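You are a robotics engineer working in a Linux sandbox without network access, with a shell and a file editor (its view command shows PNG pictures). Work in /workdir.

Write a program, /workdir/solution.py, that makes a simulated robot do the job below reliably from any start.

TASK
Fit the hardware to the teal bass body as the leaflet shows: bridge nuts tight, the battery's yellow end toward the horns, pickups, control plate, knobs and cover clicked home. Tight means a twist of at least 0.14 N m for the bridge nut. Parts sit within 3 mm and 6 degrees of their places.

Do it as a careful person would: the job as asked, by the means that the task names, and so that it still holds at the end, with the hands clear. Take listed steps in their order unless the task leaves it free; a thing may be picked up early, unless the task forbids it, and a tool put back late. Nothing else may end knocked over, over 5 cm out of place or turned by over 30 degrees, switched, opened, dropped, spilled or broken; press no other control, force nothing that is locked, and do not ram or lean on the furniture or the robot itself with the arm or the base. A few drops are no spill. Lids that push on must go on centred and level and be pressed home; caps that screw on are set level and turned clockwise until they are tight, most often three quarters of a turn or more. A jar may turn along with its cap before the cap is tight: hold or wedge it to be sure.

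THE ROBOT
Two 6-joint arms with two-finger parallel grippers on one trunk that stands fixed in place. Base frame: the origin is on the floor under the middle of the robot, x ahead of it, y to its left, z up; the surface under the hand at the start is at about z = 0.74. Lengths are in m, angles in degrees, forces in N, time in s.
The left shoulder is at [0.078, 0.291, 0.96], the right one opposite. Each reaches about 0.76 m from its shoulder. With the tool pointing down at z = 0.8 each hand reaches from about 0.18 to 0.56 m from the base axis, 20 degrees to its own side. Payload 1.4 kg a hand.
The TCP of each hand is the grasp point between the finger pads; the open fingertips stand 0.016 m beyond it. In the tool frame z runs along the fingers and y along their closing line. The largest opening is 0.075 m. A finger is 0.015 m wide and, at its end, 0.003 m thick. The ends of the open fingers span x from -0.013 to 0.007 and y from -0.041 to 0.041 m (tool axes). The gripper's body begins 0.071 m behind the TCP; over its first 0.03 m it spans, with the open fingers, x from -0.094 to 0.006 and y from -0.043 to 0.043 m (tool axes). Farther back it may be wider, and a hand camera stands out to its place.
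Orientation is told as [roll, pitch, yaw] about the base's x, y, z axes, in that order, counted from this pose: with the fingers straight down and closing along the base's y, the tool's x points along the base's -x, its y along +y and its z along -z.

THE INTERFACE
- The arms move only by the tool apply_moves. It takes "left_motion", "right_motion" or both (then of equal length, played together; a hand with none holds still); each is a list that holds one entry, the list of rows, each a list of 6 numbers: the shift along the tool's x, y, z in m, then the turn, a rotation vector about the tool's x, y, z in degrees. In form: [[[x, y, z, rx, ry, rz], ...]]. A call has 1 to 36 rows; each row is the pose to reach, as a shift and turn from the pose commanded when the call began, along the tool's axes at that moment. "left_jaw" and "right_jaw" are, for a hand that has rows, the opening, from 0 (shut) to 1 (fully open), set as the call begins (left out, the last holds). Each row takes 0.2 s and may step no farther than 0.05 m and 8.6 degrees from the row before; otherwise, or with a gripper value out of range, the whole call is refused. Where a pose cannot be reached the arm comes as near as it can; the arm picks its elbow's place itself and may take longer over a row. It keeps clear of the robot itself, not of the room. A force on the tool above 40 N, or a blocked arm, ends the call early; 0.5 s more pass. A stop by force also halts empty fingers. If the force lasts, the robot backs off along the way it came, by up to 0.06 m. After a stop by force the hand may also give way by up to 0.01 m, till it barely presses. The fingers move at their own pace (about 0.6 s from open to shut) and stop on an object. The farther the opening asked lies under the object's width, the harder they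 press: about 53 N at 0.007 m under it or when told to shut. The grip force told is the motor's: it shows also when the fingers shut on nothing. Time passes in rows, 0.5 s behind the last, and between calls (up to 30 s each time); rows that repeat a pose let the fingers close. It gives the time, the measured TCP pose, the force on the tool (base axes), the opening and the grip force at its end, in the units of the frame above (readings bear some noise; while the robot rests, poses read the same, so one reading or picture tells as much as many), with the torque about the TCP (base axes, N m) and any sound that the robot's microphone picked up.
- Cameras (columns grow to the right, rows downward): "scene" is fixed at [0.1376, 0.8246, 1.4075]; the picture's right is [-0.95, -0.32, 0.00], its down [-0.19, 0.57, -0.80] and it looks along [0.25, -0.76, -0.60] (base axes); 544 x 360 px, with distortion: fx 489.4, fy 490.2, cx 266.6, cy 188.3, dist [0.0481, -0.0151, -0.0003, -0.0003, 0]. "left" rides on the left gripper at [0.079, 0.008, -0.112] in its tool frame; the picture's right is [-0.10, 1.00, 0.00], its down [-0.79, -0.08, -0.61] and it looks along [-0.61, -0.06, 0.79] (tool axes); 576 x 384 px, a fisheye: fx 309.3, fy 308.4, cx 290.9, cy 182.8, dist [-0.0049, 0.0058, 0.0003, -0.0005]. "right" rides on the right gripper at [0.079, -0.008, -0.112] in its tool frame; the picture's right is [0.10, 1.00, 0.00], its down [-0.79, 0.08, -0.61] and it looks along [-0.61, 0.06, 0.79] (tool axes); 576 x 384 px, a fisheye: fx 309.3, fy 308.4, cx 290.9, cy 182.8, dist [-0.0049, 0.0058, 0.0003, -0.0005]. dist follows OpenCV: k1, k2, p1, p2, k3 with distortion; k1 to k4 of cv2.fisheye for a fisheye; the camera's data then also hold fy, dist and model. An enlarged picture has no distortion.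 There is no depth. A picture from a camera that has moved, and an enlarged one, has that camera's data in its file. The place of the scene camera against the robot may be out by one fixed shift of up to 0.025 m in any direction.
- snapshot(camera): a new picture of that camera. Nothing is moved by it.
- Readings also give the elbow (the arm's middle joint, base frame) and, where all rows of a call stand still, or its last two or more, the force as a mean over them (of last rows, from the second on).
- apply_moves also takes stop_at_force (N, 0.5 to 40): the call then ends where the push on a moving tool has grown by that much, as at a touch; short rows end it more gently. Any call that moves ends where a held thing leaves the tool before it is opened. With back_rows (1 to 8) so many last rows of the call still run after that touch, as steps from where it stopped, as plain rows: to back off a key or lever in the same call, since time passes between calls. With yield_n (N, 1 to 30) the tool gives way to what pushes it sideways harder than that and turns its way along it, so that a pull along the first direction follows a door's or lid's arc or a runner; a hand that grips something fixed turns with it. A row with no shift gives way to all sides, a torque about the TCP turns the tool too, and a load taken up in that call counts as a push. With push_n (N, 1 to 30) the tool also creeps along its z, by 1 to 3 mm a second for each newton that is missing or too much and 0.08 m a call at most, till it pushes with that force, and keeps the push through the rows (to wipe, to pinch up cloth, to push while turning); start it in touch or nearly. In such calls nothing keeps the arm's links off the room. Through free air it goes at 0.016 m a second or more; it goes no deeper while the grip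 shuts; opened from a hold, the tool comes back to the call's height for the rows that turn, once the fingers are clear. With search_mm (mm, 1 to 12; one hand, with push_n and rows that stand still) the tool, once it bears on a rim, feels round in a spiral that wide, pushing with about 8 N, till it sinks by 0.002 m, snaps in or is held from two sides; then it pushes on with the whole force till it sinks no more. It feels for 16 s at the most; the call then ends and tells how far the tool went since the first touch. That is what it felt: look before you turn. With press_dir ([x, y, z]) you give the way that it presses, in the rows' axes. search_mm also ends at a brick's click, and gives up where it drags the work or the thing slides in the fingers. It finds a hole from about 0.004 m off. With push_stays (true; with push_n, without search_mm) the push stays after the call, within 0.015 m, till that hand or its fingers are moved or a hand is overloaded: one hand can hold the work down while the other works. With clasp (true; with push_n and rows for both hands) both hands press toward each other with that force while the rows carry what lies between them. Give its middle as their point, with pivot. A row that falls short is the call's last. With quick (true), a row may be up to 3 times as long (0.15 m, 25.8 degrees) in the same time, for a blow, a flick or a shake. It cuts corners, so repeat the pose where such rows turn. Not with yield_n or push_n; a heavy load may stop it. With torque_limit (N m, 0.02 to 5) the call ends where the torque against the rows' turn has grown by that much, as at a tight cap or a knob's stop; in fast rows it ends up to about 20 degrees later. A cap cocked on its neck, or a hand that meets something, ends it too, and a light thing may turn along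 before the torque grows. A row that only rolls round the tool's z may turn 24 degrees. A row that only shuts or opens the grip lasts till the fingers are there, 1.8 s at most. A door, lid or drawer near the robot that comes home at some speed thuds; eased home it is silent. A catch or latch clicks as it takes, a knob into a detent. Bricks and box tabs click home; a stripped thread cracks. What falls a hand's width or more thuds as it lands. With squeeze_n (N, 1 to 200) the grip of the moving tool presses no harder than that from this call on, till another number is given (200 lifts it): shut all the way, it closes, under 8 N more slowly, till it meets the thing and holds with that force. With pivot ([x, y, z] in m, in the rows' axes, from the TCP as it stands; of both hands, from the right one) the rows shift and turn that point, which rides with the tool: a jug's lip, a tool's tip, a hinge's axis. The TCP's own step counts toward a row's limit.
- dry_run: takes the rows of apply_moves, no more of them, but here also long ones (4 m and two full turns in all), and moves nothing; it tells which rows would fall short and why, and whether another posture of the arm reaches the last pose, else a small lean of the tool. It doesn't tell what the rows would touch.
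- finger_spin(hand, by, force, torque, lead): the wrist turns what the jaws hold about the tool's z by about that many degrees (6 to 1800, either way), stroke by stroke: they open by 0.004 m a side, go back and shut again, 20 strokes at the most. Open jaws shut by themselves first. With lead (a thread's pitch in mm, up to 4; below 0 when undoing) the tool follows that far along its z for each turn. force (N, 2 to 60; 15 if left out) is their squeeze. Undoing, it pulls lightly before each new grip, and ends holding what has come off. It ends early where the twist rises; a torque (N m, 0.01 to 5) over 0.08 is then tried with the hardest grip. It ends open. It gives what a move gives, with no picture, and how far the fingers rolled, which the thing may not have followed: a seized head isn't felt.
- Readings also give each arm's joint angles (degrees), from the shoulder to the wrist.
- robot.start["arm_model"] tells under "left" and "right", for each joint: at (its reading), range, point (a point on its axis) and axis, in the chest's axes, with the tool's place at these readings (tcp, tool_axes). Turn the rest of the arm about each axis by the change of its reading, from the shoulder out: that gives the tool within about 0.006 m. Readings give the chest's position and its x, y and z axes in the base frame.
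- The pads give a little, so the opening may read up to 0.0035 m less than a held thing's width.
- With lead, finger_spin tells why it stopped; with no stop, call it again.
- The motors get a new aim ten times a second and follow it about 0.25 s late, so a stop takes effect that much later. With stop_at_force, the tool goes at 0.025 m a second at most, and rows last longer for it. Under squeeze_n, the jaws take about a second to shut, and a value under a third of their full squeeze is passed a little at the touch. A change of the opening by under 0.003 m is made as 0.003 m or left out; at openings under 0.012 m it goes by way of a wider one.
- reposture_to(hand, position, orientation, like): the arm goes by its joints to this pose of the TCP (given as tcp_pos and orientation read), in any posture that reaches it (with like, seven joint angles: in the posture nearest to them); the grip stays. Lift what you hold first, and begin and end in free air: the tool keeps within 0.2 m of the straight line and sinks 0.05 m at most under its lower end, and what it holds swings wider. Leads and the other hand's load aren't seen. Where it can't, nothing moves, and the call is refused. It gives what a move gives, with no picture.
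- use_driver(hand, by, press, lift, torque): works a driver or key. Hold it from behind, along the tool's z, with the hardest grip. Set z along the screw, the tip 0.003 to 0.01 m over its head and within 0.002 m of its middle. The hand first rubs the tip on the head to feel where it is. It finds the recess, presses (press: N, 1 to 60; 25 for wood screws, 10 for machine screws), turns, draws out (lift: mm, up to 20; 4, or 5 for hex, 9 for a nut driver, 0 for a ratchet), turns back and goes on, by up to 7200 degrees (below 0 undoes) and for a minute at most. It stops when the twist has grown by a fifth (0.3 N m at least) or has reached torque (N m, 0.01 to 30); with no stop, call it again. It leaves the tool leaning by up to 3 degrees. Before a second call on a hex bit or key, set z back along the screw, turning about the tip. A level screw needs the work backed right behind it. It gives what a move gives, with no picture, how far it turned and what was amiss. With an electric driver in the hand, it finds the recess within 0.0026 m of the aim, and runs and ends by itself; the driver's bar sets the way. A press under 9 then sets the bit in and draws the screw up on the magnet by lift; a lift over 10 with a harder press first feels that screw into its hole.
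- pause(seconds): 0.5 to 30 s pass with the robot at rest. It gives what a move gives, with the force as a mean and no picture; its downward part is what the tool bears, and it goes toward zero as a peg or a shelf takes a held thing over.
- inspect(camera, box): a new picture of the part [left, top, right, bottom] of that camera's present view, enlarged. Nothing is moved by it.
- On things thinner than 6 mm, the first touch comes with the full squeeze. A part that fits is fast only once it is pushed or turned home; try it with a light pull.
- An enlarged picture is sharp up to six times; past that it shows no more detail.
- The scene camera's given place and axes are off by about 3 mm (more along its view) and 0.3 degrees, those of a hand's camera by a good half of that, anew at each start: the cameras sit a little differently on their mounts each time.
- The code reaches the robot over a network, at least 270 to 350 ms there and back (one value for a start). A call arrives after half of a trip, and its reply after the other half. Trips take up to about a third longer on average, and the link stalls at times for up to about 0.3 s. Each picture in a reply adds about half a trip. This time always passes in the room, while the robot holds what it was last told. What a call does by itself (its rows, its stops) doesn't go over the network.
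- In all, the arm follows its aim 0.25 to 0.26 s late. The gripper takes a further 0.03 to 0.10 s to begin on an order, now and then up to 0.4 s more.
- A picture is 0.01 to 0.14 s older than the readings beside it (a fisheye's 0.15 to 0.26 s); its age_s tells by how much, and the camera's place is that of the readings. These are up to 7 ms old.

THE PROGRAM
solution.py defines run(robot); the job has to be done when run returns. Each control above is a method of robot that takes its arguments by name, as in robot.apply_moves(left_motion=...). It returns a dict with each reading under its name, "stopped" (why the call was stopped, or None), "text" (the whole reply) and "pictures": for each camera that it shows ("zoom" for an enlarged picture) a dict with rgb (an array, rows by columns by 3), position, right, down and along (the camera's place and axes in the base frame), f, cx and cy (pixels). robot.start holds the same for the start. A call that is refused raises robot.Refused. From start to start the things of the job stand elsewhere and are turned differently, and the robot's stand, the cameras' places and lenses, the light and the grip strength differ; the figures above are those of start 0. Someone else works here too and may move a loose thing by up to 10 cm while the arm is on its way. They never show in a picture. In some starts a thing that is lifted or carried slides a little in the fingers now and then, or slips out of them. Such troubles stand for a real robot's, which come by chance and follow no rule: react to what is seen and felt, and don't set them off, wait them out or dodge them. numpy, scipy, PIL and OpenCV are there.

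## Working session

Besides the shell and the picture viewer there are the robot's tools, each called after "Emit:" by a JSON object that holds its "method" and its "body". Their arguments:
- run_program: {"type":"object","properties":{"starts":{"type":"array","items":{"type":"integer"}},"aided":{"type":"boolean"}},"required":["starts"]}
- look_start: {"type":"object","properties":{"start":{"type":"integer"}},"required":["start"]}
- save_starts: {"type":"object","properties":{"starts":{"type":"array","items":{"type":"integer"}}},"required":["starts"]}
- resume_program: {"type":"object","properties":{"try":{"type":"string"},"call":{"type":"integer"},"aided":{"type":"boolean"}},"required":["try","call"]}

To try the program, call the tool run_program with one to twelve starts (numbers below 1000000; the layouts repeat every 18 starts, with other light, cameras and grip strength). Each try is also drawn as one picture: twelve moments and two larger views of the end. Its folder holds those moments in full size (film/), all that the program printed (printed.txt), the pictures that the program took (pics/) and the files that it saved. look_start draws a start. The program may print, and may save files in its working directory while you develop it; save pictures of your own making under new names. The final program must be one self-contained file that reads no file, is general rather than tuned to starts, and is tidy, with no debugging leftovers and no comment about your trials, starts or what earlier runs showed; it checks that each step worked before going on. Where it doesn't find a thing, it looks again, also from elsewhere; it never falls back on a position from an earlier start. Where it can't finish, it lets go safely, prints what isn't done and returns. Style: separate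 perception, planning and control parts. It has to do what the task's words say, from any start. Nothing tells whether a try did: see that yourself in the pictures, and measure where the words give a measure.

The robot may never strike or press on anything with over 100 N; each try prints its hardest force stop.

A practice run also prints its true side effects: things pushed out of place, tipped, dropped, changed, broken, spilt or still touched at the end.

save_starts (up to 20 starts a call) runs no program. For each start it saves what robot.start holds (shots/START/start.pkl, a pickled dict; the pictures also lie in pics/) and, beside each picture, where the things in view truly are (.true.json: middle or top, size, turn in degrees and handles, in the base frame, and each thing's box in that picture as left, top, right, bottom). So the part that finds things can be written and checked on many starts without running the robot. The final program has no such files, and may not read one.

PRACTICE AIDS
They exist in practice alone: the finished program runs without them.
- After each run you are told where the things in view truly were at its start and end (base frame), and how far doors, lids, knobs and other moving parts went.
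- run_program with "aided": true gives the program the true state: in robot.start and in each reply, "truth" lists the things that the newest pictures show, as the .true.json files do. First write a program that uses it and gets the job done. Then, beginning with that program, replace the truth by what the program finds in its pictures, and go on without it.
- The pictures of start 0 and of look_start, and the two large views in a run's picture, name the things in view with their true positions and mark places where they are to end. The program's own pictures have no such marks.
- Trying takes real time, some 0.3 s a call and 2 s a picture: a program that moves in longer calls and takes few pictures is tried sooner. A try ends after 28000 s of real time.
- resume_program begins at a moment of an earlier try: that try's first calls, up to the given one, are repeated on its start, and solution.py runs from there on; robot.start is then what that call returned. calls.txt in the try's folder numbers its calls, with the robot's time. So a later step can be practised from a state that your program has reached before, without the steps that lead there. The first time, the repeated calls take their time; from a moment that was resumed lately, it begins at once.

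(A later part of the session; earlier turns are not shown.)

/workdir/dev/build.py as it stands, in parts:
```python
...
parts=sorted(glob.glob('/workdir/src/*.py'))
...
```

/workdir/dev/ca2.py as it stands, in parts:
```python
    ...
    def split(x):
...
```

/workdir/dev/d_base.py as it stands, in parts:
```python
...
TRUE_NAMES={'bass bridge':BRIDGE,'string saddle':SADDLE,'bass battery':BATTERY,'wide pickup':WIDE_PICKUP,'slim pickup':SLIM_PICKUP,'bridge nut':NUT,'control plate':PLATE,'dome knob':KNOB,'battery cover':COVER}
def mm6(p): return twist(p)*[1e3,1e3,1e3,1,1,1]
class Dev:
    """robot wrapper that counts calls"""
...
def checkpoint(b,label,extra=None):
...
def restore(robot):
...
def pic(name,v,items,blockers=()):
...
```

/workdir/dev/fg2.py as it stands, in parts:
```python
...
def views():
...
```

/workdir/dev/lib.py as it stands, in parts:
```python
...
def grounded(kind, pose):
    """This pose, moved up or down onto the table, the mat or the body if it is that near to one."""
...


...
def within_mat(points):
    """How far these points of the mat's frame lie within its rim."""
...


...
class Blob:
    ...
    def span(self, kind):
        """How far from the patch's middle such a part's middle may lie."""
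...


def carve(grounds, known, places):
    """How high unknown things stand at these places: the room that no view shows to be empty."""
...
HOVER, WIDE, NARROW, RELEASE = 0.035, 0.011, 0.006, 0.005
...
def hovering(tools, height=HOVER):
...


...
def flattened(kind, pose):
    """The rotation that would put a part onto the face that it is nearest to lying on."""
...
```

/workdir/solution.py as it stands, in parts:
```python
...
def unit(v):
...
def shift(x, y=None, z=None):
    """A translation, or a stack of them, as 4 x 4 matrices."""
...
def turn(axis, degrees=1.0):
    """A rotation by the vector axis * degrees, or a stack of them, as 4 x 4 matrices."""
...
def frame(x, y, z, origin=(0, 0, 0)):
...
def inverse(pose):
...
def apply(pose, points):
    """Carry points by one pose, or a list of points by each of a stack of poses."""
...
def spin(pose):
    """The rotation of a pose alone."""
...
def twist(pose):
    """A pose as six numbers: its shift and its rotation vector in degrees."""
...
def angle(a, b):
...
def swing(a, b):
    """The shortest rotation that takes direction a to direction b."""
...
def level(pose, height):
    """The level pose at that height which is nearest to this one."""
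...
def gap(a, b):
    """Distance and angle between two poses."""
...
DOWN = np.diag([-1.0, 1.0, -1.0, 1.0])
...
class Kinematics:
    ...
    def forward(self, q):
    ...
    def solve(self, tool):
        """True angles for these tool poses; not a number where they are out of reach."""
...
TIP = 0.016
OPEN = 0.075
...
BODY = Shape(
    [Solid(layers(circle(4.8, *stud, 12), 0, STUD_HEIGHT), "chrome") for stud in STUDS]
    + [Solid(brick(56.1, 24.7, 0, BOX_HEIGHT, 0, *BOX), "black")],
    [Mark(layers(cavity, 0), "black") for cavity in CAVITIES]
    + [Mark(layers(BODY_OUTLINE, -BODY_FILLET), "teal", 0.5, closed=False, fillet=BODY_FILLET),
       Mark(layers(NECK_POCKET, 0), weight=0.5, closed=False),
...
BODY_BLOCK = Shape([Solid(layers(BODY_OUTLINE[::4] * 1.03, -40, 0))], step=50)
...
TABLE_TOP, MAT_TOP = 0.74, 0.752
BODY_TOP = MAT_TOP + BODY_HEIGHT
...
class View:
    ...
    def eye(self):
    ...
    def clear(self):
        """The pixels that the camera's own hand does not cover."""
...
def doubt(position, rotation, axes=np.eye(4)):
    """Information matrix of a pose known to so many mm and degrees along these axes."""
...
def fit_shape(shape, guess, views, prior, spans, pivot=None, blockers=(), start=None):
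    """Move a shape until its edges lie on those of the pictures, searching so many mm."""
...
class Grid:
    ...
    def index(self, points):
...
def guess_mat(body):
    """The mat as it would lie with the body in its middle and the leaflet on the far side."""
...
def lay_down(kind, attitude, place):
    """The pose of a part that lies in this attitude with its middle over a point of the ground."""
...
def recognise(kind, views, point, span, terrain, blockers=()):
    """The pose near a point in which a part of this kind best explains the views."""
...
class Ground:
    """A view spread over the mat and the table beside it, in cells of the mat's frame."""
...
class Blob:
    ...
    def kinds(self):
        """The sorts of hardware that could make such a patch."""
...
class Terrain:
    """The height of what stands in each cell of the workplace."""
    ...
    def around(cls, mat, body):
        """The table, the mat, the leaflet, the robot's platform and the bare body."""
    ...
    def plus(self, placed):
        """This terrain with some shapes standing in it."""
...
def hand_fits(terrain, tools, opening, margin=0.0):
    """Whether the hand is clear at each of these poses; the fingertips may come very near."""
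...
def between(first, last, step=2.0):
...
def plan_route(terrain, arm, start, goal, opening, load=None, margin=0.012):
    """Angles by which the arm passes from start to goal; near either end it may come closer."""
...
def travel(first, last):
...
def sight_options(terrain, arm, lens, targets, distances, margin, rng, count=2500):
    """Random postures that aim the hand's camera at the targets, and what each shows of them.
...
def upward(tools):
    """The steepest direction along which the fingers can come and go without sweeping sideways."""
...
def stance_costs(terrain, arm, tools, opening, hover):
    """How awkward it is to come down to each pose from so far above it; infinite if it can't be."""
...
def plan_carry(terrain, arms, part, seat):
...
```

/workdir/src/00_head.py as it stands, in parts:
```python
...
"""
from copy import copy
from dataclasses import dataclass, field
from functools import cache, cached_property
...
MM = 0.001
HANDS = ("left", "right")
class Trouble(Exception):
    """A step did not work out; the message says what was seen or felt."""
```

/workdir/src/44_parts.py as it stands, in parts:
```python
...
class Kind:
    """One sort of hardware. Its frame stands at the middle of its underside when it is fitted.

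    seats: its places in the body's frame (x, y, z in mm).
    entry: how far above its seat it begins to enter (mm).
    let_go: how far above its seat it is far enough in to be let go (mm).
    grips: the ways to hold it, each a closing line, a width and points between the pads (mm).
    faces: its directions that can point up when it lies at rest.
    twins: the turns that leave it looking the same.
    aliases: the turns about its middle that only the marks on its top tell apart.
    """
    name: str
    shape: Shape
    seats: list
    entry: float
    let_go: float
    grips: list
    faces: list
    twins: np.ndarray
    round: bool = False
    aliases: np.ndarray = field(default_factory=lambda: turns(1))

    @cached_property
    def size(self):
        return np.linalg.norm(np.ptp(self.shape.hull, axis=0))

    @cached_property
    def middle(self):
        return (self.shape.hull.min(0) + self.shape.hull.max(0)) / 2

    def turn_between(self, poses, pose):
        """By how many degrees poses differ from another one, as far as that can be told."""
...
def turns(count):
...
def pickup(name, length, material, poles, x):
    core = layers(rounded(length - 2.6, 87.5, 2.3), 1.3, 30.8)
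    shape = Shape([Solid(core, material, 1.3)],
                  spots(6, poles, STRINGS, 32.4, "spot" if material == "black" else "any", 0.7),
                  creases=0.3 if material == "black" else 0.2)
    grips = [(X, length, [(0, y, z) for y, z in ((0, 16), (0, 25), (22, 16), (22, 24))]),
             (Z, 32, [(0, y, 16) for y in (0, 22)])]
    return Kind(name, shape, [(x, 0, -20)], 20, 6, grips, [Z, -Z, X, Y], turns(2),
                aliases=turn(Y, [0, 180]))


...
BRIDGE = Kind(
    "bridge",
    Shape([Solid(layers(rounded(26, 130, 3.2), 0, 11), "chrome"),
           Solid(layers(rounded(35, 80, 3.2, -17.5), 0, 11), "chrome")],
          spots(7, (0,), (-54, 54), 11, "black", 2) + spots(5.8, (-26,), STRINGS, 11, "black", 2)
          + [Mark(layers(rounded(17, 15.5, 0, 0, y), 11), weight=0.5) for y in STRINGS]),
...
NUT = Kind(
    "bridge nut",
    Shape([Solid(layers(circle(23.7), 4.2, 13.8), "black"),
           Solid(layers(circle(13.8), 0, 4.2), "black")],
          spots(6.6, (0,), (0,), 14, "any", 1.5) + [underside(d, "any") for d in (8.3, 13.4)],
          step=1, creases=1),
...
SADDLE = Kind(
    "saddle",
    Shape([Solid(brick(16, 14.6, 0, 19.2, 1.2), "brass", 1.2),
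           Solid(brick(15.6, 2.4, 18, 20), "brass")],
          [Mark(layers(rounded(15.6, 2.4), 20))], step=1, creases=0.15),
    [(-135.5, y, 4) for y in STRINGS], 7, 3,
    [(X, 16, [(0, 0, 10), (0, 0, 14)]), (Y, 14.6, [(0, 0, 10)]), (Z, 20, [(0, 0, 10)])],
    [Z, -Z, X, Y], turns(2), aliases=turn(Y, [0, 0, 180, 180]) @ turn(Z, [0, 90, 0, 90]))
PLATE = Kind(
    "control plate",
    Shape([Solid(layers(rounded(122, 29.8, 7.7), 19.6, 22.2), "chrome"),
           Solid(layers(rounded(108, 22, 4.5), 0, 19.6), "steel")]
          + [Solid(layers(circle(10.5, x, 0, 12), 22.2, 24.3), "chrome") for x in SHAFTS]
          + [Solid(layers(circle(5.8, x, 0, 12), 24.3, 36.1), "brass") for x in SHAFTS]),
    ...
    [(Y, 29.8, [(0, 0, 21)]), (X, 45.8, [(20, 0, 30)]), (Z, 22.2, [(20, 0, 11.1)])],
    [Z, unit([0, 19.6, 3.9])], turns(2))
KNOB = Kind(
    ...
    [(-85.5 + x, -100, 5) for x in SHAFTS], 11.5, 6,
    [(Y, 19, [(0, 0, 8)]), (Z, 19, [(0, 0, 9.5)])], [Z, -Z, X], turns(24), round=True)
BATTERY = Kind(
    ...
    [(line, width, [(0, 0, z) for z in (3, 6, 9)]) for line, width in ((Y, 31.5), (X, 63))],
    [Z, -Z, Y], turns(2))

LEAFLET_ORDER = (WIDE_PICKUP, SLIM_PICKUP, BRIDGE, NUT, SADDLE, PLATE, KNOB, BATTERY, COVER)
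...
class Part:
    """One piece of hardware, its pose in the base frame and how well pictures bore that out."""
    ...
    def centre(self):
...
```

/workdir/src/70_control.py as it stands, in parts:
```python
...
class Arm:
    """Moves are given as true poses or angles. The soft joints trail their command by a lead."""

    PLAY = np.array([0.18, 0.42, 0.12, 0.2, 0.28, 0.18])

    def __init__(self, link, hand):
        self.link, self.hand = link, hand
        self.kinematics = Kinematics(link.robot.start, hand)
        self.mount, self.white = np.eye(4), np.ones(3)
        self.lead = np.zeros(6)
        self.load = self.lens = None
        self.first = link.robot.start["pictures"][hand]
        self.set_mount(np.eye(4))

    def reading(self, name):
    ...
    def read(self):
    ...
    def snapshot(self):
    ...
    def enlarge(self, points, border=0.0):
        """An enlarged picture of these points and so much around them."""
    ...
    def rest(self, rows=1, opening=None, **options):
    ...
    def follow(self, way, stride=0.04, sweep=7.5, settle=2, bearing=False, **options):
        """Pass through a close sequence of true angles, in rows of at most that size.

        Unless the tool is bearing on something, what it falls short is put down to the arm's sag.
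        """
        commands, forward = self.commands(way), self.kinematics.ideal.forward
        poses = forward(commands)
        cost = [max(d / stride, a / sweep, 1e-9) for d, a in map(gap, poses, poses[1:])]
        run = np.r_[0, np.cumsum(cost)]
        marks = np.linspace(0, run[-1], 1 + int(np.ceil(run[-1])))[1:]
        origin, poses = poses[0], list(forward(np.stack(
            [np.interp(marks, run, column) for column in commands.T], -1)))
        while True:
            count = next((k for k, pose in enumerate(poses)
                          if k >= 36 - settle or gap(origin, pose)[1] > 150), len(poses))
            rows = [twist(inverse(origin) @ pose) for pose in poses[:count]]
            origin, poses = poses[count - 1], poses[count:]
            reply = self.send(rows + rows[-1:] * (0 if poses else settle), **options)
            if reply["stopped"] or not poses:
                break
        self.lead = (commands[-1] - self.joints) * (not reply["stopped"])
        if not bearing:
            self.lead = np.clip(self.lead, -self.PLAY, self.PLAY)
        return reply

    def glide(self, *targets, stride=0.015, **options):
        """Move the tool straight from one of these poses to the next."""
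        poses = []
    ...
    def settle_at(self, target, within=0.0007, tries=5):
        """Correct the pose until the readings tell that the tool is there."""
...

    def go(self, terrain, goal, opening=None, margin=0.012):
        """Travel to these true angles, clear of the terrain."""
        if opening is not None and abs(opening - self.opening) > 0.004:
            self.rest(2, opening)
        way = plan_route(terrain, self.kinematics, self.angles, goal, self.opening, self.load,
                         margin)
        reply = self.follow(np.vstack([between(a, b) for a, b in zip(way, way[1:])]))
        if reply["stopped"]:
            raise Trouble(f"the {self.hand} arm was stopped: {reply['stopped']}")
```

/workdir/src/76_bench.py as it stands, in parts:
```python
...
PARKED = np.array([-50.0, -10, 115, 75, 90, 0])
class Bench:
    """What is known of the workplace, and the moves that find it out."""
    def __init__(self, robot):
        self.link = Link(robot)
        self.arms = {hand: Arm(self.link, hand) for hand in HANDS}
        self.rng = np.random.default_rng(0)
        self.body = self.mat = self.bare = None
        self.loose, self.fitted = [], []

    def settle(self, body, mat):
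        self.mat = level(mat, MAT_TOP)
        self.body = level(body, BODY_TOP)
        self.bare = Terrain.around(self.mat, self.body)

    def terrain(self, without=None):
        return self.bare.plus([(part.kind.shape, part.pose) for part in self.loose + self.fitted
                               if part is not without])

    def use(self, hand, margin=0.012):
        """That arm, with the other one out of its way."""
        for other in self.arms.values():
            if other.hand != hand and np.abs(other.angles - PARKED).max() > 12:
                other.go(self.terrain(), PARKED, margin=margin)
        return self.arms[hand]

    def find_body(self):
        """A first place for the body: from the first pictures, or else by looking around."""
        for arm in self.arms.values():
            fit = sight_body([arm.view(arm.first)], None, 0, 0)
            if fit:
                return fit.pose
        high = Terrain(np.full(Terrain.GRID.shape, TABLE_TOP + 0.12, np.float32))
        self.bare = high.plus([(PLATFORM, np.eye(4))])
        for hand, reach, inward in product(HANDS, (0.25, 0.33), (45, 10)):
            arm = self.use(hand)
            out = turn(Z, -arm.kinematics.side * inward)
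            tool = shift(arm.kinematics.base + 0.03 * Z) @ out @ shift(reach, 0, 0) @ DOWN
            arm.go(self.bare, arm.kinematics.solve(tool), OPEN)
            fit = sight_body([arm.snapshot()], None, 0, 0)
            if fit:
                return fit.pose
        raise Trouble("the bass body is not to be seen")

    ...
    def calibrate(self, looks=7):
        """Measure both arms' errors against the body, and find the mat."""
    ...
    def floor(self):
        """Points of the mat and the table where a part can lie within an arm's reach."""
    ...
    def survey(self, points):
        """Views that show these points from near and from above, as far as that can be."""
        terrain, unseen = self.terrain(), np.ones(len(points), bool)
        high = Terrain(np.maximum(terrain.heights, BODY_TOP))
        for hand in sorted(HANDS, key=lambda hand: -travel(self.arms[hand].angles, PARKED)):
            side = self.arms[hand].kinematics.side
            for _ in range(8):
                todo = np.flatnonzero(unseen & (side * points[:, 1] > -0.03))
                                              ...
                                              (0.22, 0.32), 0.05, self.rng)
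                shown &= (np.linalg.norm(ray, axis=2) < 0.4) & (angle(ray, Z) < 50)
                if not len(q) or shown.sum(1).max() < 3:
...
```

```bash
cd /workdir
python3 - <<'E'
p='src/70_control.py';s=open(p).read()
s=s.replace('''    PLAY = np.array([0.18, 0.42, 0.12, 0.2, 0.28, 0.18])
''','''    PLAY = np.array([0.18, 0.42, 0.12, 0.2, 0.28, 0.18])
    STIFFNESS = np.radians([80, 80, 80, 10, 10, 10])
''')
s=s.replace('''        Unless the tool is bearing on something, what it falls short is put down to the arm's sag.
''','''        Unless the tool is bearing on something, what it falls short is put down to the arm's sag,
        and a stop is trouble.
''')
s=s.replace('''            self.lead = np.clip(self.lead, -self.PLAY, self.PLAY)
        return reply
''','''            self.lead = np.clip(self.lead, -self.PLAY, self.PLAY)
            if reply["stopped"]:
                raise Trouble(f"the {self.hand} arm was stopped: {reply['stopped']}")
        return reply
''')
i=s.index("    def go(self, terrain")
s=s[:i]+'''    def bear_down(self, tool, point, force):
        """Keep this pose and press straight down at a point, by leading each soft joint."""
        q, local = self.kinematics.solve(tool), apply(inverse(tool), point[None])
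        moved = apply(self.kinematics.forward(q + 0.01 * np.eye(6)), local)[:, 0]
        torques = force * (point[2] - moved[:, 2]) / np.radians(0.01)
        return self.follow([q + torques / self.STIFFNESS], 0.008, 2.5, 3, bearing=True)

    def relax(self):
        """Stop pressing, and stay where the tool is."""
        self.glide(self.tool, stride=0.012, bearing=True)

    def rise(self, height):
        self.glide(hovering(self.tool, height))

    def go(self, terrain, goal, opening=None, margin=0.012):
        """Travel to these true angles, clear of the terrain."""
        if not np.isfinite(goal).all():
            raise Trouble("a pose is out of reach")
        if opening is not None and abs(opening - self.opening) > 0.003:
            self.rest(2, opening)
        way = plan_route(terrain, self.kinematics, self.angles, goal, self.opening, self.load,
                         margin)
        self.follow(np.vstack([between(a, b) for a, b in zip(way, way[1:])]))


'''
open(p,'w').write(s)

p='src/76_bench.py';s=open(p).read()
s=s.replace('''        self.loose, self.fitted = [], []

    def settle(self, body, mat):
        self.mat = level(mat, MAT_TOP)
        self.body = level(body, BODY_TOP)
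        self.bare = Terrain.around(self.mat, self.body)

    def terrain(self, without=None):
        return self.bare.plus([(part.kind.shape, part.pose) for part in self.loose + self.fitted
                               if part is not without])
''','''        self.loose, self.fitted = [], []
        self.clutter = np.zeros(Terrain.GRID.shape, np.float32)

    def settle(self, body, mat):
        """Take over the places of the body and the mat; the fitted parts ride with the body."""
        body = level(body, BODY_TOP)
        for part in self.fitted:
            part.pose = body @ inverse(self.body) @ part.pose
        self.body, self.mat = body, level(mat, MAT_TOP)
        self.bare = Terrain.around(self.mat, self.body)

    def terrain(self, without=(), doubted=0.0):
        """All that is known but these parts, the clutter taken as lower by so much."""
        ground = Terrain(np.maximum(self.bare.heights, self.clutter - doubted))
        return ground.plus([(part.kind.shape, part.pose) for part in self.loose + self.fitted
                            if part not in without])

    def missing(self, kind, support=0.0):
        return len(kind.seats) - sum(part.kind is kind and part.support > support
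                                     for part in self.loose + self.fitted)
''')
s=s.replace('''    def find_body(self):''','''    def set_up(self):
        body = level(self.find_body(), BODY_TOP)
        self.settle(body, guess_mat(body))
        self.calibrate()

    def find_body(self):''')
s=s.replace('''        terrain, unseen = self.terrain(), np.ones(len(points), bool)
''','''        terrain, unseen = self.terrain(doubted=1), np.ones(len(points), bool)
''').replace("shown &= (np.linalg.norm(ray, axis=2) < 0.4) & (angle(ray, Z) < 50)","shown &= (np.linalg.norm(ray, axis=2) < 0.4) & (angle(ray, Z) < 50)")
s=s.rstrip()+'''

    def look_at(self, point, size, earlier=(), axis=Z):
        """Bring a camera near a point: away from the earlier views, and facing along the axis."""
        terrain = self.terrain(doubted=0.015)
        high = Terrain(np.maximum(terrain.heights, BODY_TOP))
        targets = point + np.array(list(product((0, -1, 1), (0, -1, 1), [0]))) * size / 3
        targets[:, 2] = np.clip(terrain.height(targets), point[2] + 0.004, point[2] + 0.05)

        def remoteness(arm):
            parked = np.abs(arm.angles - PARKED).max() < 12
            return np.linalg.norm((point - arm.kinematics.base)[:2]) + 0.08 * parked

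        for arm in sorted(self.arms.values(), key=remoteness):
            q, shown, ray = sight_options(terrain, arm.kinematics, arm.lens, targets,
                                          (0.19, 0.25), 0.035, self.rng)
            if len(q) and shown[:, 0].any():
                ray = unit(ray[:, 0])
                unlike = np.min([angle(ray, view.eye - point) for view in earlier]
                                + [np.full(len(q), 50)], 0)
                worth = (4 * shown.mean(1) + 2 * shown[:, 0] - 0.3 * travel(arm.angles, q)
                         - np.abs(angle(ray, Z) - 28) / 30 + unlike / 25
                         + 2 * np.minimum(np.abs(ray @ axis), 0.5))
                self.use(arm.hand).go(high, q[worth.argmax()], OPEN, 0.004)
                return arm
        raise Trouble("no camera can look there")

    def find_parts(self, points, border=0.03):
        """Look over these points, and then closely at each patch that may be a missing part."""
        blobs = [blob for view in self.survey(points)
                 for blob in Ground(view, self.mat, self.body).blobs(self.loose)]

        def order(blob):
            outside = -within_mat(apply(inverse(self.mat), blob.point)) - blob.length / 2
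            return np.ceil(max(outside, 0) / 0.02), blob.point[1] > 0, blob.cut, -blob.length

        seen = []
        for blob in sorted(blobs, key=order):
            known = any(np.linalg.norm(apply(part.pose, part.kind.shape.skin) - blob.point,
                                       axis=1).min() < 0.013 for part in self.loose)
            again = any(np.linalg.norm(blob.point - other.point) < 0.012
                        and blob.length < 1.5 * other.length for other in seen)
            if not (known and blob.length < 0.14 or again) and any(
                    self.missing(kind, 0.6) > 0 for kind in blob.kinds()):
                seen.append(blob)
                with suppress(Trouble):
                    self.examine(blob, border)

    def examine(self, blob, border):
        """Note the parts that an enlarged picture shows where this patch was."""
        half = max(blob.length / 2, 0.025) + border
        view = self.look_at(blob.point, blob.length).enlarge(blob.point[None], half)
        ground, tried = Ground(view, self.mat, self.body), []
        while True:
            terrain, found = self.terrain(doubted=1), []
            for patch in ground.blobs(self.loose):
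                for kind in patch.kinds() * (np.linalg.norm(patch.point - blob.point) < half - 0.015):
                    if not any(kind is other and np.linalg.norm(patch.point - point) < 0.006
                               for other, point in tried):
                        tried.append((kind, patch.point))
                        found.append(recognise(kind, [view], patch.point, patch.span(kind), terrain))
            best = max((f for f in found if f.credible), key=lambda f: f.evidence, default=None)
            if best is None:
                return
            part = Part(best.kind, grounded(best.kind, best.pose), best.support)
            self.loose.append(part)
            tried = [(kind, point) for kind, point in tried
                     if np.linalg.norm(point - part.centre) < 0.6 * part.kind.size]
            if self.missing(part.kind) < 0:
                self.loose.remove(min((other for other in self.loose if other.kind is part.kind),
                                      key=lambda other: other.support))
                return

    def study(self, part):
        """Look at a part from several sides; note how it lies and what stands around it."""
        kind, zooms, wides, terrain = part.kind, [], [], self.terrain([part], 1)
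        while len(zooms) < 4:
            arm = self.look_at(part.centre, kind.size, zooms, part.pose[:3, 2])
            zooms.append(arm.enlarge(part.centre[None], kind.size / 2 + 0.022))
            wides.append(arm.snapshot())
            if len(zooms) > 1:
                found = recognise(kind, zooms[-3:], part.centre, 0.01, terrain)
                plain = (gap(flattened(kind, found.pose), np.eye(4))[1] < 4
                         and within_mat(apply(inverse(self.mat), part.hull)).min() > 0.02)
                if found.sureness > 0.5 and (len(zooms) > 2 or found.credible and plain):
                    break
        if not found.credible:
            self.loose.remove(part)
            raise Trouble(f"the {kind.name} is not where it was")
        part.pose, part.studied = grounded(kind, found.pose), True
        for view, pose in zip(wides[-3:], found.poses):
            view.pose = shift(part.centre - apply(pose, kind.middle)) @ view.pose
        self.map_clutter(part.centre, wides[-3:])

    def map_clutter(self, centre, views, half=0.11):
        grid = Terrain.GRID
        window = tuple(slice(*ends) for ends in zip(grid.index(centre - half),
                                                    grid.index(centre + half)))
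        places = grid.points(0)[window]
        heights = carve([Ground(view, self.mat, self.body) for view in views], self.loose, places)
        shaded = self.bare.height(places, 0.03) > MAT_TOP + 0.02
        self.clutter[window] = np.where(shaded, 0, heights)


'''
open(p,'w').write(s)
p='src/00_head.py';s=open(p).read()
s=s.replace("from copy import copy\n","from contextlib import suppress\nfrom copy import copy\n")
open(p,'w').write(s)
p='src/44_parts.py';s=open(p).read()
s=s.replace('''    aliases: the turns about its middle that only the marks on its top tell apart.
''','''    aliases: the turns about its middle that only the marks on its top tell apart.
    clicks: whether it has to be pressed until it clicks.
    host: the part on which it sits, if that is not the body.
''').replace('''    aliases: np.ndarray = field(default_factory=lambda: turns(1))
''','''    aliases: np.ndarray = field(default_factory=lambda: turns(1))
    clicks: bool = False
    host: "Kind" = None
''')
s=s.replace("aliases=turn(Y, [0, 180]))","aliases=turn(Y, [0, 180]), clicks=True)")
s=s.replace("@ turn(Z, [0, 90, 0, 90]))","@ turn(Z, [0, 90, 0, 90]),\n    host=BRIDGE)")
s=s.replace("[Z, unit([0, 19.6, 3.9])], turns(2))","[Z, unit([0, 19.6, 3.9])], turns(2), clicks=True)")
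s=s.replace("""(0, 0, 9.5)])], [Z, -Z, X], turns(24), round=True)""","""(0, 0, 9.5)])], [Z, -Z, X], turns(24), round=True,
    clicks=True, host=PLATE)""")
s=s.replace("    [Z, -Z, Y], turns(2))","    [Z, -Z, Y], turns(2), clicks=True)")
open(p,'w').write(s)
E
cat > src/80_handling.py <<'E'
# ======================================================================================
# Control: taking parts, setting them down and putting them in
# ======================================================================================

def nearest_twin(kind, seat, pose):
    """The seat, turned as the part may be so that it is nearest to this pose."""
    if kind.round:
        return shift(seat[:3, 3]) @ swing(pose[:3, 2], seat[:3, 2]) @ spin(pose)
    return min(seat @ kind.twins, key=lambda twin: gap(twin, pose)[1])


class Hold:
    """A part between an arm's fingers; the grip is its pose in the tool's frame."""

    def __init__(self, arm, part, grip, width):
        self.arm, self.part, self.kind, self.width = arm, part, part.kind, width
        self.set_grip(grip)

    def set_grip(self, grip):
        shape = self.kind.shape
        self.grip, self.arm.load = grip, apply(grip, np.vstack([shape.hull, shape.skin[::4]]))

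    @property
    def pose(self):
        return self.arm.tool @ self.grip

    @property
    def firm(self):
        return -0.0045 < self.arm.opening - self.width < 0.003

    def tool_for(self, pose):
        return pose @ inverse(self.grip)

    def check(self):
        if not self.firm:
            raise Trouble(f"the {self.kind.name} is not in the fingers as it should be")

    def refit(self, view, play, blockers=()):
        """See how the part sits, known to so many mm; it may have slid down or swung."""
        self.check()
        tool, pose = self.arm.tool, self.pose
        down = np.r_[upward(tool), 0, 0, 0] * 2.5 * MM
        prior = np.linalg.inv(np.linalg.inv(doubt((play, 0.4, play), (0.5, 3, 0.5), tool))
                              + np.outer(down, down))
        pivot = apply(tool, 0.008 * Z)
        fit = fit_shape(self.kind.shape, pose, [view], prior, (2, 1.5, 1, 0.7, 0.5), pivot, blockers)
        for slid, swung in product((0, 0.005, 0.01), (0, -12, 12)):
            if fit.support < 0.5:
                guess = (shift(pivot - slid * upward(tool)) @ turn(tool[:3, 1], swung)
                         @ shift(-pivot) @ pose)
                other = fit_shape(self.kind.shape, guess, [view], prior / 3,
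                                  (4, 3, 2, 1.5, 1, 0.7, 0.5), pivot, blockers)
                fit = other if other.support > fit.support + 0.08 else fit
        if fit.support < 0.25:
            raise Trouble(f"the {self.kind.name} does not show in the fingers")
        self.set_grip(inverse(tool) @ fit.pose)
        return fit

    def lower(self, pose, beyond):
        """Go down gently to this pose of the part, and so much farther as far as it can."""
        self.arm.glide(self.tool_for(shift(0, 0, -beyond) @ pose), stride=0.003, bearing=True)
        self.check()

    def release(self, spare):
        """Stop pressing, open the fingers by that much and lift them clear."""
        self.arm.relax()
        self.arm.rest(3, self.width + spare)
        self.arm.load = None
        self.part.pose = self.pose


class Fitter:
    """Brings one part after another to its seat."""

    def __init__(self, bench):
        self.bench, self.hold = bench, None

    def plan(self, part, seat):
        """The next carry; the clutter counts for less if there is no way otherwise."""
        bench = self.bench
        arms = {hand: arm.kinematics for hand, arm in bench.arms.items()}
        alike = [other for other in bench.fitted if other.kind is part.kind is SADDLE]
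        for doubted, askew in ((0, False), (0.005, False), (0.005, True), (0.015, True), (1, True)):
            carry = plan_carry(bench.terrain([part] + alike, doubted), arms, part, seat, askew)
            if carry.cost < (np.inf if askew else 16):
                return carry
        raise Trouble(f"no way to take the {part.kind.name} to its seat")

    def sight(self, arm, part):
        """The pose of a loose part as the hand over it sees it."""
        kind, view = part.kind, arm.enlarge(part.hull, 0.014)
        flat = gap(flattened(kind, part.pose), np.eye(4))[1] < 3
        prior = doubt((4, 4, 1.2), (0.7, 0.7, 5) if flat else (3, 3, 5))
        blockers = [(self.bench.terrain([part], 1), np.eye(4), 0.0)]
        fit = max((fit_shape(kind.shape, part.pose, [view], prior, spans + (2, 1.5, 1, 0.7),
                             part.centre, blockers) for spans in ((3,), (7, 5, 3))),
                  key=lambda fit: fit.support)
        if fit.support < 0.4:
            part.studied = False
            raise Trouble(f"the {kind.name} does not lie as it did")
        return fit.pose

    def take(self, part, carry):
        """Close the fingers on a part, lift it and see how it sits in them."""
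        bench = self.bench
        arm = bench.use(carry.hand)
        arm.go(bench.terrain(doubted=0.015), arm.kinematics.solve(hovering(carry.pick)),
               carry.opening, 0.008)
        seen = self.sight(arm, part)
        if part.kind.round:
            seen = nearest_twin(part.kind, seen, part.pose)
        tool, part.pose = seen @ inverse(part.pose) @ carry.pick, seen
        arm.glide(hovering(tool, 0.022))
        arm.settle_at(hovering(tool, 0.022), 0.0012, 2)
        arm.glide(tool, stride=0.006, bearing=True)
        if gap(arm.tool, tool)[0] > 0.0015:
            arm.glide(tool, stride=0.006, bearing=True)
        grip = inverse(arm.tool) @ tool @ inverse(carry.grasp)
        arm.rest(3, 0)
        grip = shift(0, -apply(grip, carry.grasp[:3, 3])[1], 0) @ grip
        self.hold, part.studied = Hold(arm, part, grip, carry.width), False
        self.hold.check()
        bench.loose.remove(part)
        arm.rise(HOVER + 0.005)
        self.hold.refit(arm.enlarge(apply(self.hold.pose, part.kind.shape.hull), 0.012), 1.2)

    def let_go(self, spare, parts):
        hold, self.hold = self.hold, None
        hold.release(spare)
        parts.append(hold.part)
        hold.arm.rise(HOVER)

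    def set_down(self, carry):
        """Put the held part where the carry ends, so that it comes to lie as planned."""
        bench, hold, arm = self.bench, self.hold, self.hold.arm
        pose = carry.place @ inverse(carry.grasp)
        tool = hold.tool_for(nearest_twin(hold.kind, pose, carry.place @ hold.grip))
        arm.go(bench.terrain(doubted=0.015), arm.kinematics.solve(hovering(tool)), None, 0.008)
        hold.refit(arm.enlarge(apply(hold.pose, hold.kind.shape.hull), 0.012), 0.4)
        pose = nearest_twin(hold.kind, pose, hold.pose)
        arm.settle_at(hold.tool_for(shift(0, 0, 0.008) @ pose), 0.002, 2)
        for beyond in (0.005, 0.009):
            hold.lower(pose, beyond)
            if (pose - hold.pose)[2, 3] < beyond - 0.003:
                break
        self.let_go(WIDE, bench.loose)
        part, ground = hold.part, apply(carry.rest, hold.kind.shape.hull)[:, 2].min()
        part.pose = lay_down(part.kind, flattened(part.kind, part.pose) @ spin(part.pose),
                             np.r_[part.centre[:2], ground])
        part.studied = True

    def see_seat(self, view, kind, number, hidden):
        """Where a seat truly is, by the body and by the part on which it lies."""
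        bench = self.bench
        blockers = [(part.kind.shape, part.pose, MM) for part in bench.fitted] + hidden
        pivot = (bench.body @ kind.seat(number))[:3, 3]
        fit = fit_shape(BODY, bench.body, [view], doubt(1.5, 0.3), (4, 3, 2, 1.5, 1, 0.7, 0.5),
                        pivot, blockers)
        body = fit.pose
        if kind.host:
            blockers = [entry for entry in blockers if entry[0] is not kind.host.shape]
            fit = fit_shape(kind.host.shape, body @ kind.host.seat(0), [view],
                            doubt((0.8, 0.8, 0.4), (0.2, 0.2, 0.7)), (2.5, 2, 1.5, 1, 0.7, 0.5),
                            pivot, blockers + [(BODY_BLOCK, body, -0.5 * MM)])
        if fit.support < 0.3:
            raise Trouble(f"the seat of the {kind.name} does not show")
        if gap(level(body, BODY_TOP), bench.body)[0] > 0.002:
            bench.settle(body, bench.mat)
        return (fit.pose @ inverse(kind.host.seat(0)) if kind.host else body) @ kind.seat(number)

    def aim(self, number):
        """The seat, as one picture shows it together with the held part."""
        hold, kind = self.hold, self.hold.kind
        seat = self.bench.body @ kind.seat(number)
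        view = hold.arm.enlarge(np.vstack([apply(pose, kind.shape.hull)
                                           for pose in (seat, hold.pose)]), 0.028)
        hold.refit(view, 0.3, [(BODY_BLOCK, self.bench.body, 0.0)])
        seat = self.see_seat(view, kind, number, [(kind.shape, hold.pose, MM)])
        return nearest_twin(kind, seat, hold.pose), view

    def enter(self, carry, number):
        """Hop the held part onto its seat until it sinks in; returns the seat as last seen."""
        bench, hold, arm, kind = self.bench, self.hold, self.hold.arm, self.hold.kind
        entry, caught = kind.entry * MM, (2 if kind is NUT else 3.5) * MM
        seat = nearest_twin(kind, bench.body @ kind.seat(number), carry.place @ hold.grip)
        arm.go(bench.terrain(doubted=0.015),
               arm.kinematics.solve(hold.tool_for(shift(0, 0, entry + 0.012) @ seat)), None, 0.006)
        for _ in range(2):
            seat, view = self.aim(number)
            arm.settle_at(hold.tool_for(shift(0, 0, entry + 0.004) @ seat), 0.0004, 3)
        drift = np.zeros(3)
        for attempt in range(14):
            aside = 0.5 * MM * np.sqrt(max(attempt - 1, 0)) * turn(Z, 137 * attempt)[:3, 0]
            hold.lower(shift(aside - drift + entry * Z) @ seat, 0.008)
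            landed = (hold.pose - seat)[:3, 3] - aside
            seat, view = self.aim(number)
            sunk = entry - (hold.pose - seat)[2, 3]
            if sunk > caught:
                return seat
            drift += 0.4 * landed * [1, 1, 0]
            ray = unit(view.eye - hold.pose[:3, 3])
            hold.set_grip(inverse(arm.tool) @ shift(ray * np.clip(sunk / ray[2], -0.003, 0.003))
                          @ hold.pose)
            arm.rise(0.005)
            arm.settle_at(hold.tool_for(shift(aside + (entry + 0.004) * Z) @ seat), 0.0004, 3)
        raise Trouble(f"the {kind.name} does not enter its seat")

    def press(self, arm, tool, point, forces):
        """Press with growing force until a click is heard; tells whether it was."""
        link, snaps = self.bench.link, self.bench.link.snaps
        for force in forces:
            if arm.bear_down(tool, point, force)["stopped"] or link.snaps > snaps:
                break
        arm.relax()
        return link.snaps > snaps

    def insert(self, carry, number):
        """Put the held part into its seat, as deep as the fingers can take it, and let go."""
        bench, hold, arm, kind = self.bench, self.hold, self.hold.arm, self.hold.kind
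        snaps, seat = bench.link.snaps, self.enter(carry, number)
        seat = shift((hold.pose - seat)[:3, 3] * [1, 1, 0]) @ seat
        alike = [other for other in bench.fitted if other.kind is kind]
        home = hand_fits(bench.terrain(alike, 1), hold.tool_for(seat)[None], hold.width + RELEASE)[0]
        if kind is NUT:
            seat = shift(0, 0, 0.006) @ seat
        elif not home:
            seat = shift(0, 0, kind.let_go * MM) @ seat
        hold.lower(seat, 0.004 * home)
        if home:
            forces = (10, 18, 26, 33) if kind.clicks else (3,) if kind is NUT else (5,)
            self.press(arm, hold.tool_for(seat), apply(seat, kind.middle), forces)
        self.let_go(RELEASE + MM, bench.fitted)
        hold.part.pose = bench.body @ kind.seat(number)
        return bench.link.snaps > snaps

    def measure(self, arm, part, number):
        """How far above its seat a fitted part stands."""
        kind, bench = part.kind, self.bench
        arm.rest(2, OPEN)
        view = arm.enlarge(part.hull, 0.028)
        seat = self.see_seat(view, kind, number, [])
        body = seat @ inverse(kind.seat(number))
        blockers = [(BODY_BLOCK, body, 0.0)] + [
            (other.kind.shape, body @ inverse(bench.body) @ other.pose, 0.0)
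            for other in bench.fitted if other is not part]
        fit = max((fit_shape(kind.shape, shift(0, 0, height) @ seat, [view],
                             doubt((0.4, 0.4, 3), (1.5, 1.5, 0.7)), (2.5, 2, 1.5, 1, 0.7, 0.5),
                             blockers=blockers)
                   for height in np.arange(0, kind.entry, 3.5) * MM), key=lambda fit: fit.support)
        if fit.support < 0.35:
            bench.fitted.remove(part)
            raise Trouble(f"the {kind.name} is not in its seat")
        return (fit.pose - seat)[2, 3]

    def push_home(self, part):
        """Press on a part that lies in its seat with the tips of the closed fingers."""
        bench, kind = self.bench, part.kind
        terrain = bench.terrain(doubted=1)
        points = apply(part.pose, [(x, 0, 0) for x in ((-0.02, 0.02) if kind is PLATE else (0,))])
        points[:, 2] = terrain.height(points)
        leans = (turns(24)[:, None] @ turn(Y, np.arange(-30, 46, 7.5))).reshape(-1, 4, 4) @ DOWN
        edge = np.where(leans[:, 2, 0] > 0.01, -0.007, np.where(leans[:, 2, 0] < -0.01, 0.007, 0))
        tools = (shift(points)[:, None] @ leans @ shift(-edge, 0, -TIP)).reshape(-1, 4, 4)
        costs = {hand: stance_costs(terrain, arm.kinematics, shift(0, 0, 0.004) @ tools, 0.0)
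                 for hand, arm in bench.arms.items()}
        hand = min(HANDS, key=lambda hand: costs[hand].min())
        best = costs[hand].argmin()
        if not np.isfinite(costs[hand][best]):
            raise Trouble(f"no way to press the {kind.name}")
        arm, tool, point = bench.use(hand), tools[best], points[best // len(leans)]
        arm.go(terrain, arm.kinematics.solve(hovering(tool, 0.025)), 0.0, 0.006)
        arm.settle_at(hovering(tool, 0.008), 0.001, 3)
        arm.glide(hovering(tool, -0.003), stride=0.003, bearing=True)
        clicked = self.press(arm, tool, point, (10, 18, 26, 33) if kind.clicks else (8,))
        arm.rise(HOVER)
        return arm, clicked

    def turning_ways(self, part, arm, terrain):
        """The tool's poses along the best clockwise stroke on a nut, and how far it turns."""
        best, step = (0, None), 5
        for tilt in np.arange(-30, 46, 7.5):
            tools = (shift(part.pose[:3, 3] + 0.011 * Z) @ turn(Z, -np.arange(0, 720, step))
                     @ turn(Y, tilt) @ DOWN @ shift(0, 0, 0.003 - TIP))
            q = arm.kinematics.solve(tools)
            fits = np.isfinite(stance_costs(terrain, arm.kinematics, tools, 0.0237 + 0.008))
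            fits[1:] &= np.abs(np.diff(q, axis=0)).max(1) < 3 * step
            for first in np.flatnonzero(fits[:len(fits) // 2]):
                count = np.cumprod(fits[first:first + 44]).sum()
                if step * (count - 1) - abs(tilt) > best[0]:
                    best = (step * (count - 1) - abs(tilt), tools[first:first + count])
        return best

    def tighten(self, part, number, torque=0.3):
        """Screw a nut down its stud, stroke by stroke, until it takes that twist."""
        bench, width = self.bench, 0.0237
        terrain = bench.terrain([part], 1)
        ways = {hand: self.turning_ways(part, arm, terrain) for hand, arm in bench.arms.items()}
        hand = max(HANDS, key=lambda hand: ways[hand][0])
        if ways[hand][0] < 15:
            raise Trouble("no room to turn the bridge nut")
        arm, way = bench.use(hand), ways[hand][1]
        arm.go(bench.terrain(doubted=1), arm.kinematics.solve(hovering(way[len(way) // 2])), OPEN,
               0.006)
        height = self.measure(arm, part, number)
        view = arm.enlarge(part.hull, 0.028)
        way = shift((self.see_seat(view, NUT, number, []) - part.pose)[:3, 3]) @ way
        arm.rest(2, width + 0.008)
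        arm.settle_at(shift(0, 0, height + 0.018) @ way[len(way) // 2], 0.001, 2)
        back = way[len(way) // 2::-1]
        turned = 0.0
        while turned < 10 * 360:
            lift = shift(0, 0, max(height - turned / 360 * MM, 0))
            arm.follow(arm.kinematics.solve(lift @ back), sweep=8)
            arm.settle_at(lift @ way[0], 0.001, 2)
            arm.rest(3, 0)
            if not 0.019 < arm.opening < 0.026:
                raise Trouble("the bridge nut is not between the fingers")
            before = arm.reading("ft_torque")[2]
            reply = arm.follow(arm.kinematics.solve(lift @ way), sweep=6, bearing=True,
                               torque_limit=torque)
            turned += gap(arm.tool, lift @ way[0])[1]
            twist_now = arm.reading("ft_torque")[2] - before
            self.note(turned, before, twist_now, reply["stopped"])
            arm.relax()
            arm.rest(2, width + 0.008)
            if reply["stopped"] and twist_now > 0.2:
                arm.rise(HOVER)
                return arm
            reached = np.argmin([gap(arm.tool, tool)[1] for tool in way])
            back = way[reached::-1]
        raise Trouble("the bridge nut does not get tight")

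    def note(self, *things):
        pass

    def fit(self, kind, number):
        """Bring one part of this kind to that seat, and see that it is home."""
        bench = self.bench
        part = min((part for part in bench.loose if part.kind is kind),
                   key=lambda part: (not part.studied, angle(part.pose[:3, 2], Z)))
        for _ in range(5):
            if not part.studied:
                bench.study(part)
            carry = self.plan(part, bench.body @ kind.seat(number))
            self.take(part, carry)
            if carry.rest is None:
                break
            self.set_down(carry)
        else:
            raise Trouble(f"the {kind.name} does not come to lie as it is needed")
        arm = self.hold.arm
        clicked = self.insert(carry, number)
        if kind is NUT:
            arm = self.tighten(part, number)
        for _ in range(3):
            if self.measure(arm, part, number) < 0.0018 and (clicked or not kind.clicks):
                return
            arm, heard = self.push_home(part)
            clicked |= heard
        raise Trouble(f"the {kind.name} does not go home")


E
cat > dev/d_log.py <<'E'
T0=time.time();ME={}
def tt(): return '[%d|%d]'%(ME['b'].link.robot.n,time.time()-T0)
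def wrap(cls,name,after=None,before=None):
    f=getattr(cls,name) if not isinstance(cls,dict) else cls[name]
    def g(*a,**k):
        x=before(*a,**k) if before else None
        r=f(*a,**k)
        if after: after(r,x,*a,**k)
        return r
    cls.__setitem__(name,g) if isinstance(cls,dict) else setattr(cls,name,g)
LAST={}
wrap(Arm,'enlarge',lambda r,x,*a,**k:LAST.update(view=r))
wrap(globals(),'fit_shape',lambda r,x,shape,*a,**k:LAST.update({shape:r}))
def p3(v,n=1): return '('+' '.join('%.*f'%(n,x) for x in v)+')'
def desc(p): return '%s %s T%d s%.2f'%(p.kind.name,p3(p.centre*1e3,0),angle(p.pose[:3,2],Z),p.support)
def pit(t): return int(round(np.degrees(np.arcsin(t[2,0]))))
wrap(Link,'call',lambda r,x,s,c,**k:(r.get('stopped') or 'heard' in r['text']) and print('   !',tt(),r.get('stopped') or '',[l for l in r['text'].split('\n') if l.startswith('heard')]))
def a_exam(r,x,b,blob,*a):
    new=[p for p in b.loose if p not in x];pic('ex',LAST['view'],[(p.kind.shape,p.pose) for p in new])
    if VERBOSE: print('  exam',blob.sort,p3(blob.point*1e3,0),int(blob.length*1e3),[desc(p) for p in new])
    ME['exams']=ME.get('exams',0)+1
wrap(Bench,'examine',a_exam,lambda b,*a:list(b.loose))
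def a_rec(r,x,*a): LAST['found']=r
wrap(globals(),'recognise',a_rec)
def a_study(r,x,b,part):
    f=LAST['found'];print('  study',tt(),desc(part),'n',len(f.views),'sup %.2f col %.2f sure %.1f'%(f.support,f.colour,min(f.sureness,9)))
    pic('study',f.views[-1],[(part.kind.shape,f.poses[-1])])
wrap(Bench,'study',a_study)
wrap(Fitter,'plan',lambda c,x,*a:print('  plan',tt(),c.hand,'c%.1f w%.0f o%.0f %d>%d'%(c.cost,c.width*1e3,c.opening*1e3,pit(c.pick),pit(c.place)),'' if c.rest is None else 'rest '+p3(c.rest[:3,3]*1e3,0)))
def a_sight(r,x,f,arm,part):
    print('  sight',p3((apply(r,part.kind.middle)-part.centre)*1e3),'%.1f deg'%part.kind.turn_between(r,part.pose),'sup %.2f'%LAST[part.kind.shape].support);pic('sight',LAST['view'],[(part.kind.shape,r)])
wrap(Fitter,'sight',a_sight)
def a_refit(r,x,h,view,play,*a):
    LAST['refit']='held %s %.2f'%(p3(mm6(h.grip@inverse(x))),r.support)
    if play>.35: print('  '+LAST['refit'],'w%.1f'%(h.arm.opening*1e3));pic('held',view,[(h.kind.shape,r.pose)])
wrap(Hold,'refit',a_refit,lambda h,*a:h.grip)
def a_aim(r,x,f,n):
    seat,v=r;h=f.hold;k=h.kind;d=mm6(h.pose@inverse(seat));d[:3]=(h.pose-seat)[:3,3]*1e3-[0,0,k.entry]
    print('   aim off',p3(d),LAST['refit'],'seat',p3((seat-f.bench.body@k.seat(n))[:3,3]*1e3),'%.2f'%LAST[BODY].support,'%.2f'%LAST[k.host.shape].support if k.host else '')
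    pic('aim',v,[(BODY,LAST[BODY].pose),(k.shape,h.pose)]+([(k.host.shape,LAST[k.host.shape].pose)] if k.host else []))
wrap(Fitter,'aim',a_aim)
wrap(Arm,'bear_down',lambda r,x,arm,tool,point,force:print('   bear',force,p3((arm.tool-tool)[:3,3]*1e3),'%.1f deg'%gap(arm.tool,tool)[1],'F',p3(arm.reading('force'),0)))
def a_meas(r,x,f,arm,part,n):
    tr=[t for t in f.bench.link.robot.truth or [] if TRUE_NAMES.get(t['name']) is part.kind and np.linalg.norm(np.array(t['centre'])-part.centre)<.015]
    print('  measure',tt(),'%.1f'%(r*1e3),[(t['centre'],t['tilt']) for t in tr]);pic('meas',LAST['view'],[(part.kind.shape,shift(0,0,r)@LAST['seat'])],[(BODY_BLOCK,f.bench.body,0)])
wrap(Fitter,'measure',a_meas);wrap(Fitter,'see_seat',lambda r,*a:LAST.update(seat=r))
Fitter.note=lambda s,*a:print('   stroke %.0f %.2f %.2f'%a[:3],s.bench.arms['left'].opening,a[3] or '')
VERBOSE=True
E
cat > dev/d_x5.py <<'E'
import traceback
def run(robot):
    b,x=restore(robot)
    if b is None: b=Bench(Dev(robot));ME['b']=b;b.set_up()
    ME['b']=b
    if not hasattr(b,'clutter'): b.clutter=np.zeros(Terrain.GRID.shape,np.float32)
    if not b.loose and not b.fitted:
        b.find_parts(b.floor());print('missing',{k.name:b.missing(k) for k in LEAFLET_ORDER if b.missing(k)},'exams',ME['exams'],tt());checkpoint(b,'inventory')
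    f=Fitter(b)
    for k in LEAFLET_ORDER:
        for n in range(sum(p.kind is k for p in b.fitted),len(k.seats)):
            print('==',k.name,n)
            try: f.fit(k,n)
            except Exception as e:
                print('FAILED',tt(),repr(e));isinstance(e,Trouble) or traceback.print_exc(file=sys.stdout);pic('fail',LAST['view'],[]);return
            checkpoint(b,k.name)
E
python3 dev/build.py d_base.py d_log.py d_x5.py; python3 -c "import solution"; python3 -m pyflakes solution.py 2>&1 | head
```

```text
python3.13: No module named pyflakes
```

Emit:
{"method": "resume_program", "body": {"try": "030_start31", "call": 74, "aided": true}}

```text
start 31: the program crashed; ended at 262 s after 28 calls; force stops 0; side effects: none; picture: runs/032_start31/film.png
truly, at the start (base frame, m): bass body middle [0.446, -0.08, 0.782], turned -94.0 degrees; bass bridge middle [0.399, 0.195, 0.757], turned -94.0 degrees; string saddle middle [0.554, 0.243, 0.762], turned 95.0 degrees; string saddle middle [0.336, 0.293, 0.762], turned -92.0 degrees; string saddle middle [0.595, 0.244, 0.762], turned 80.0 degrees; string saddle middle [0.656, 0.15, 0.762], turned 46.0 degrees; bass battery middle [0.557, -0.354, 0.765], turned -4.0 degrees; wide pickup middle [0.358, -0.376, 0.768], turned -89.0 degrees; slim pickup middle [0.658, -0.411, 0.762], turned -159.0 degrees; bridge nut middle [0.295, 0.188, 0.747], turned -107.0 degrees; bridge nut middle [0.479, 0.324, 0.751], turned -14.0 degrees; control plate middle [0.356, -0.469, 0.766], turned -156.0 degrees; dome knob middle [0.506, -0.336, 0.761], turned -94.0 degrees; dome knob middle [0.276, -0.382, 0.761], turned -177.0 degrees; dome knob middle [0.497, -0.47, 0.761], turned -119.0 degrees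; battery cover middle [0.461, -0.338, 0.758], turned 85.0 degrees
truly, at the end (base frame, m): bass body middle [0.446, -0.08, 0.782], turned -94.0 degrees; bass bridge middle [0.399, 0.195, 0.757], turned -94.0 degrees; string saddle middle [0.554, 0.243, 0.762], turned 95.0 degrees; string saddle middle [0.336, 0.293, 0.762], turned -92.0 degrees; string saddle middle [0.595, 0.244, 0.762], turned 80.0 degrees; string saddle middle [0.656, 0.15, 0.762], turned 46.0 degrees; bass battery middle [0.557, -0.354, 0.765], turned -4.0 degrees; wide pickup middle [0.358, -0.376, 0.768], turned -89.0 degrees; slim pickup middle [0.658, -0.411, 0.762], turned -159.0 degrees; bridge nut middle [0.295, 0.188, 0.747], turned -107.0 degrees; bridge nut middle [0.479, 0.324, 0.751], turned -14.0 degrees; control plate middle [0.356, -0.469, 0.766], turned -156.0 degrees; dome knob middle [0.506, -0.336, 0.761], turned -94.0 degrees; dome knob middle [0.276, -0.382, 0.761], turned -177.0 degrees; dome knob middle [0.497, -0.47, 0.761], turned -119.0 degrees; battery cover middle [0.461, -0.338, 0.758], turned 85.0 degrees
restore 199.4_5150_2717_8861_1800_-4499_9751 /workdir/dev/states/199.4_5150_2717_8860_1800_-4496_9752.pkl 5.0
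Traceback (most recent call last):
  File "solution.py", line 2831, in run
    b.find_parts(b.floor());print('missing',{k.name:b.missing(k) for k in LEAFLET_ORDER if b.missing(k)},'exams',ME['exams'],tt());checkpoint(b,'inventory')
    ~~~~~~~~~~~~^^^^^^^^^^^
  File "solution.py", line 2286, in find_parts
    self.examine(blob, border)
    ~~~~~~~~~~~~^^^^^^^^^^^^^^
  File "solution.py", line 2782, in g
    r=f(*a,**k)
  File "solution.py", line 2296, in examine
    for kind in patch.kinds() * (np.linalg.norm(patch.point - blob.point) < half - 0.015):
                ~~~~~~~~~~~~~~^~~~~~~~~~~~~~~~~~~~~~~~~~~~~~~~~~~~~~~~~~~~~~~~~~~~~~~~~~~
TypeError: can't multiply sequence by non-int of type 'numpy.bool'
```

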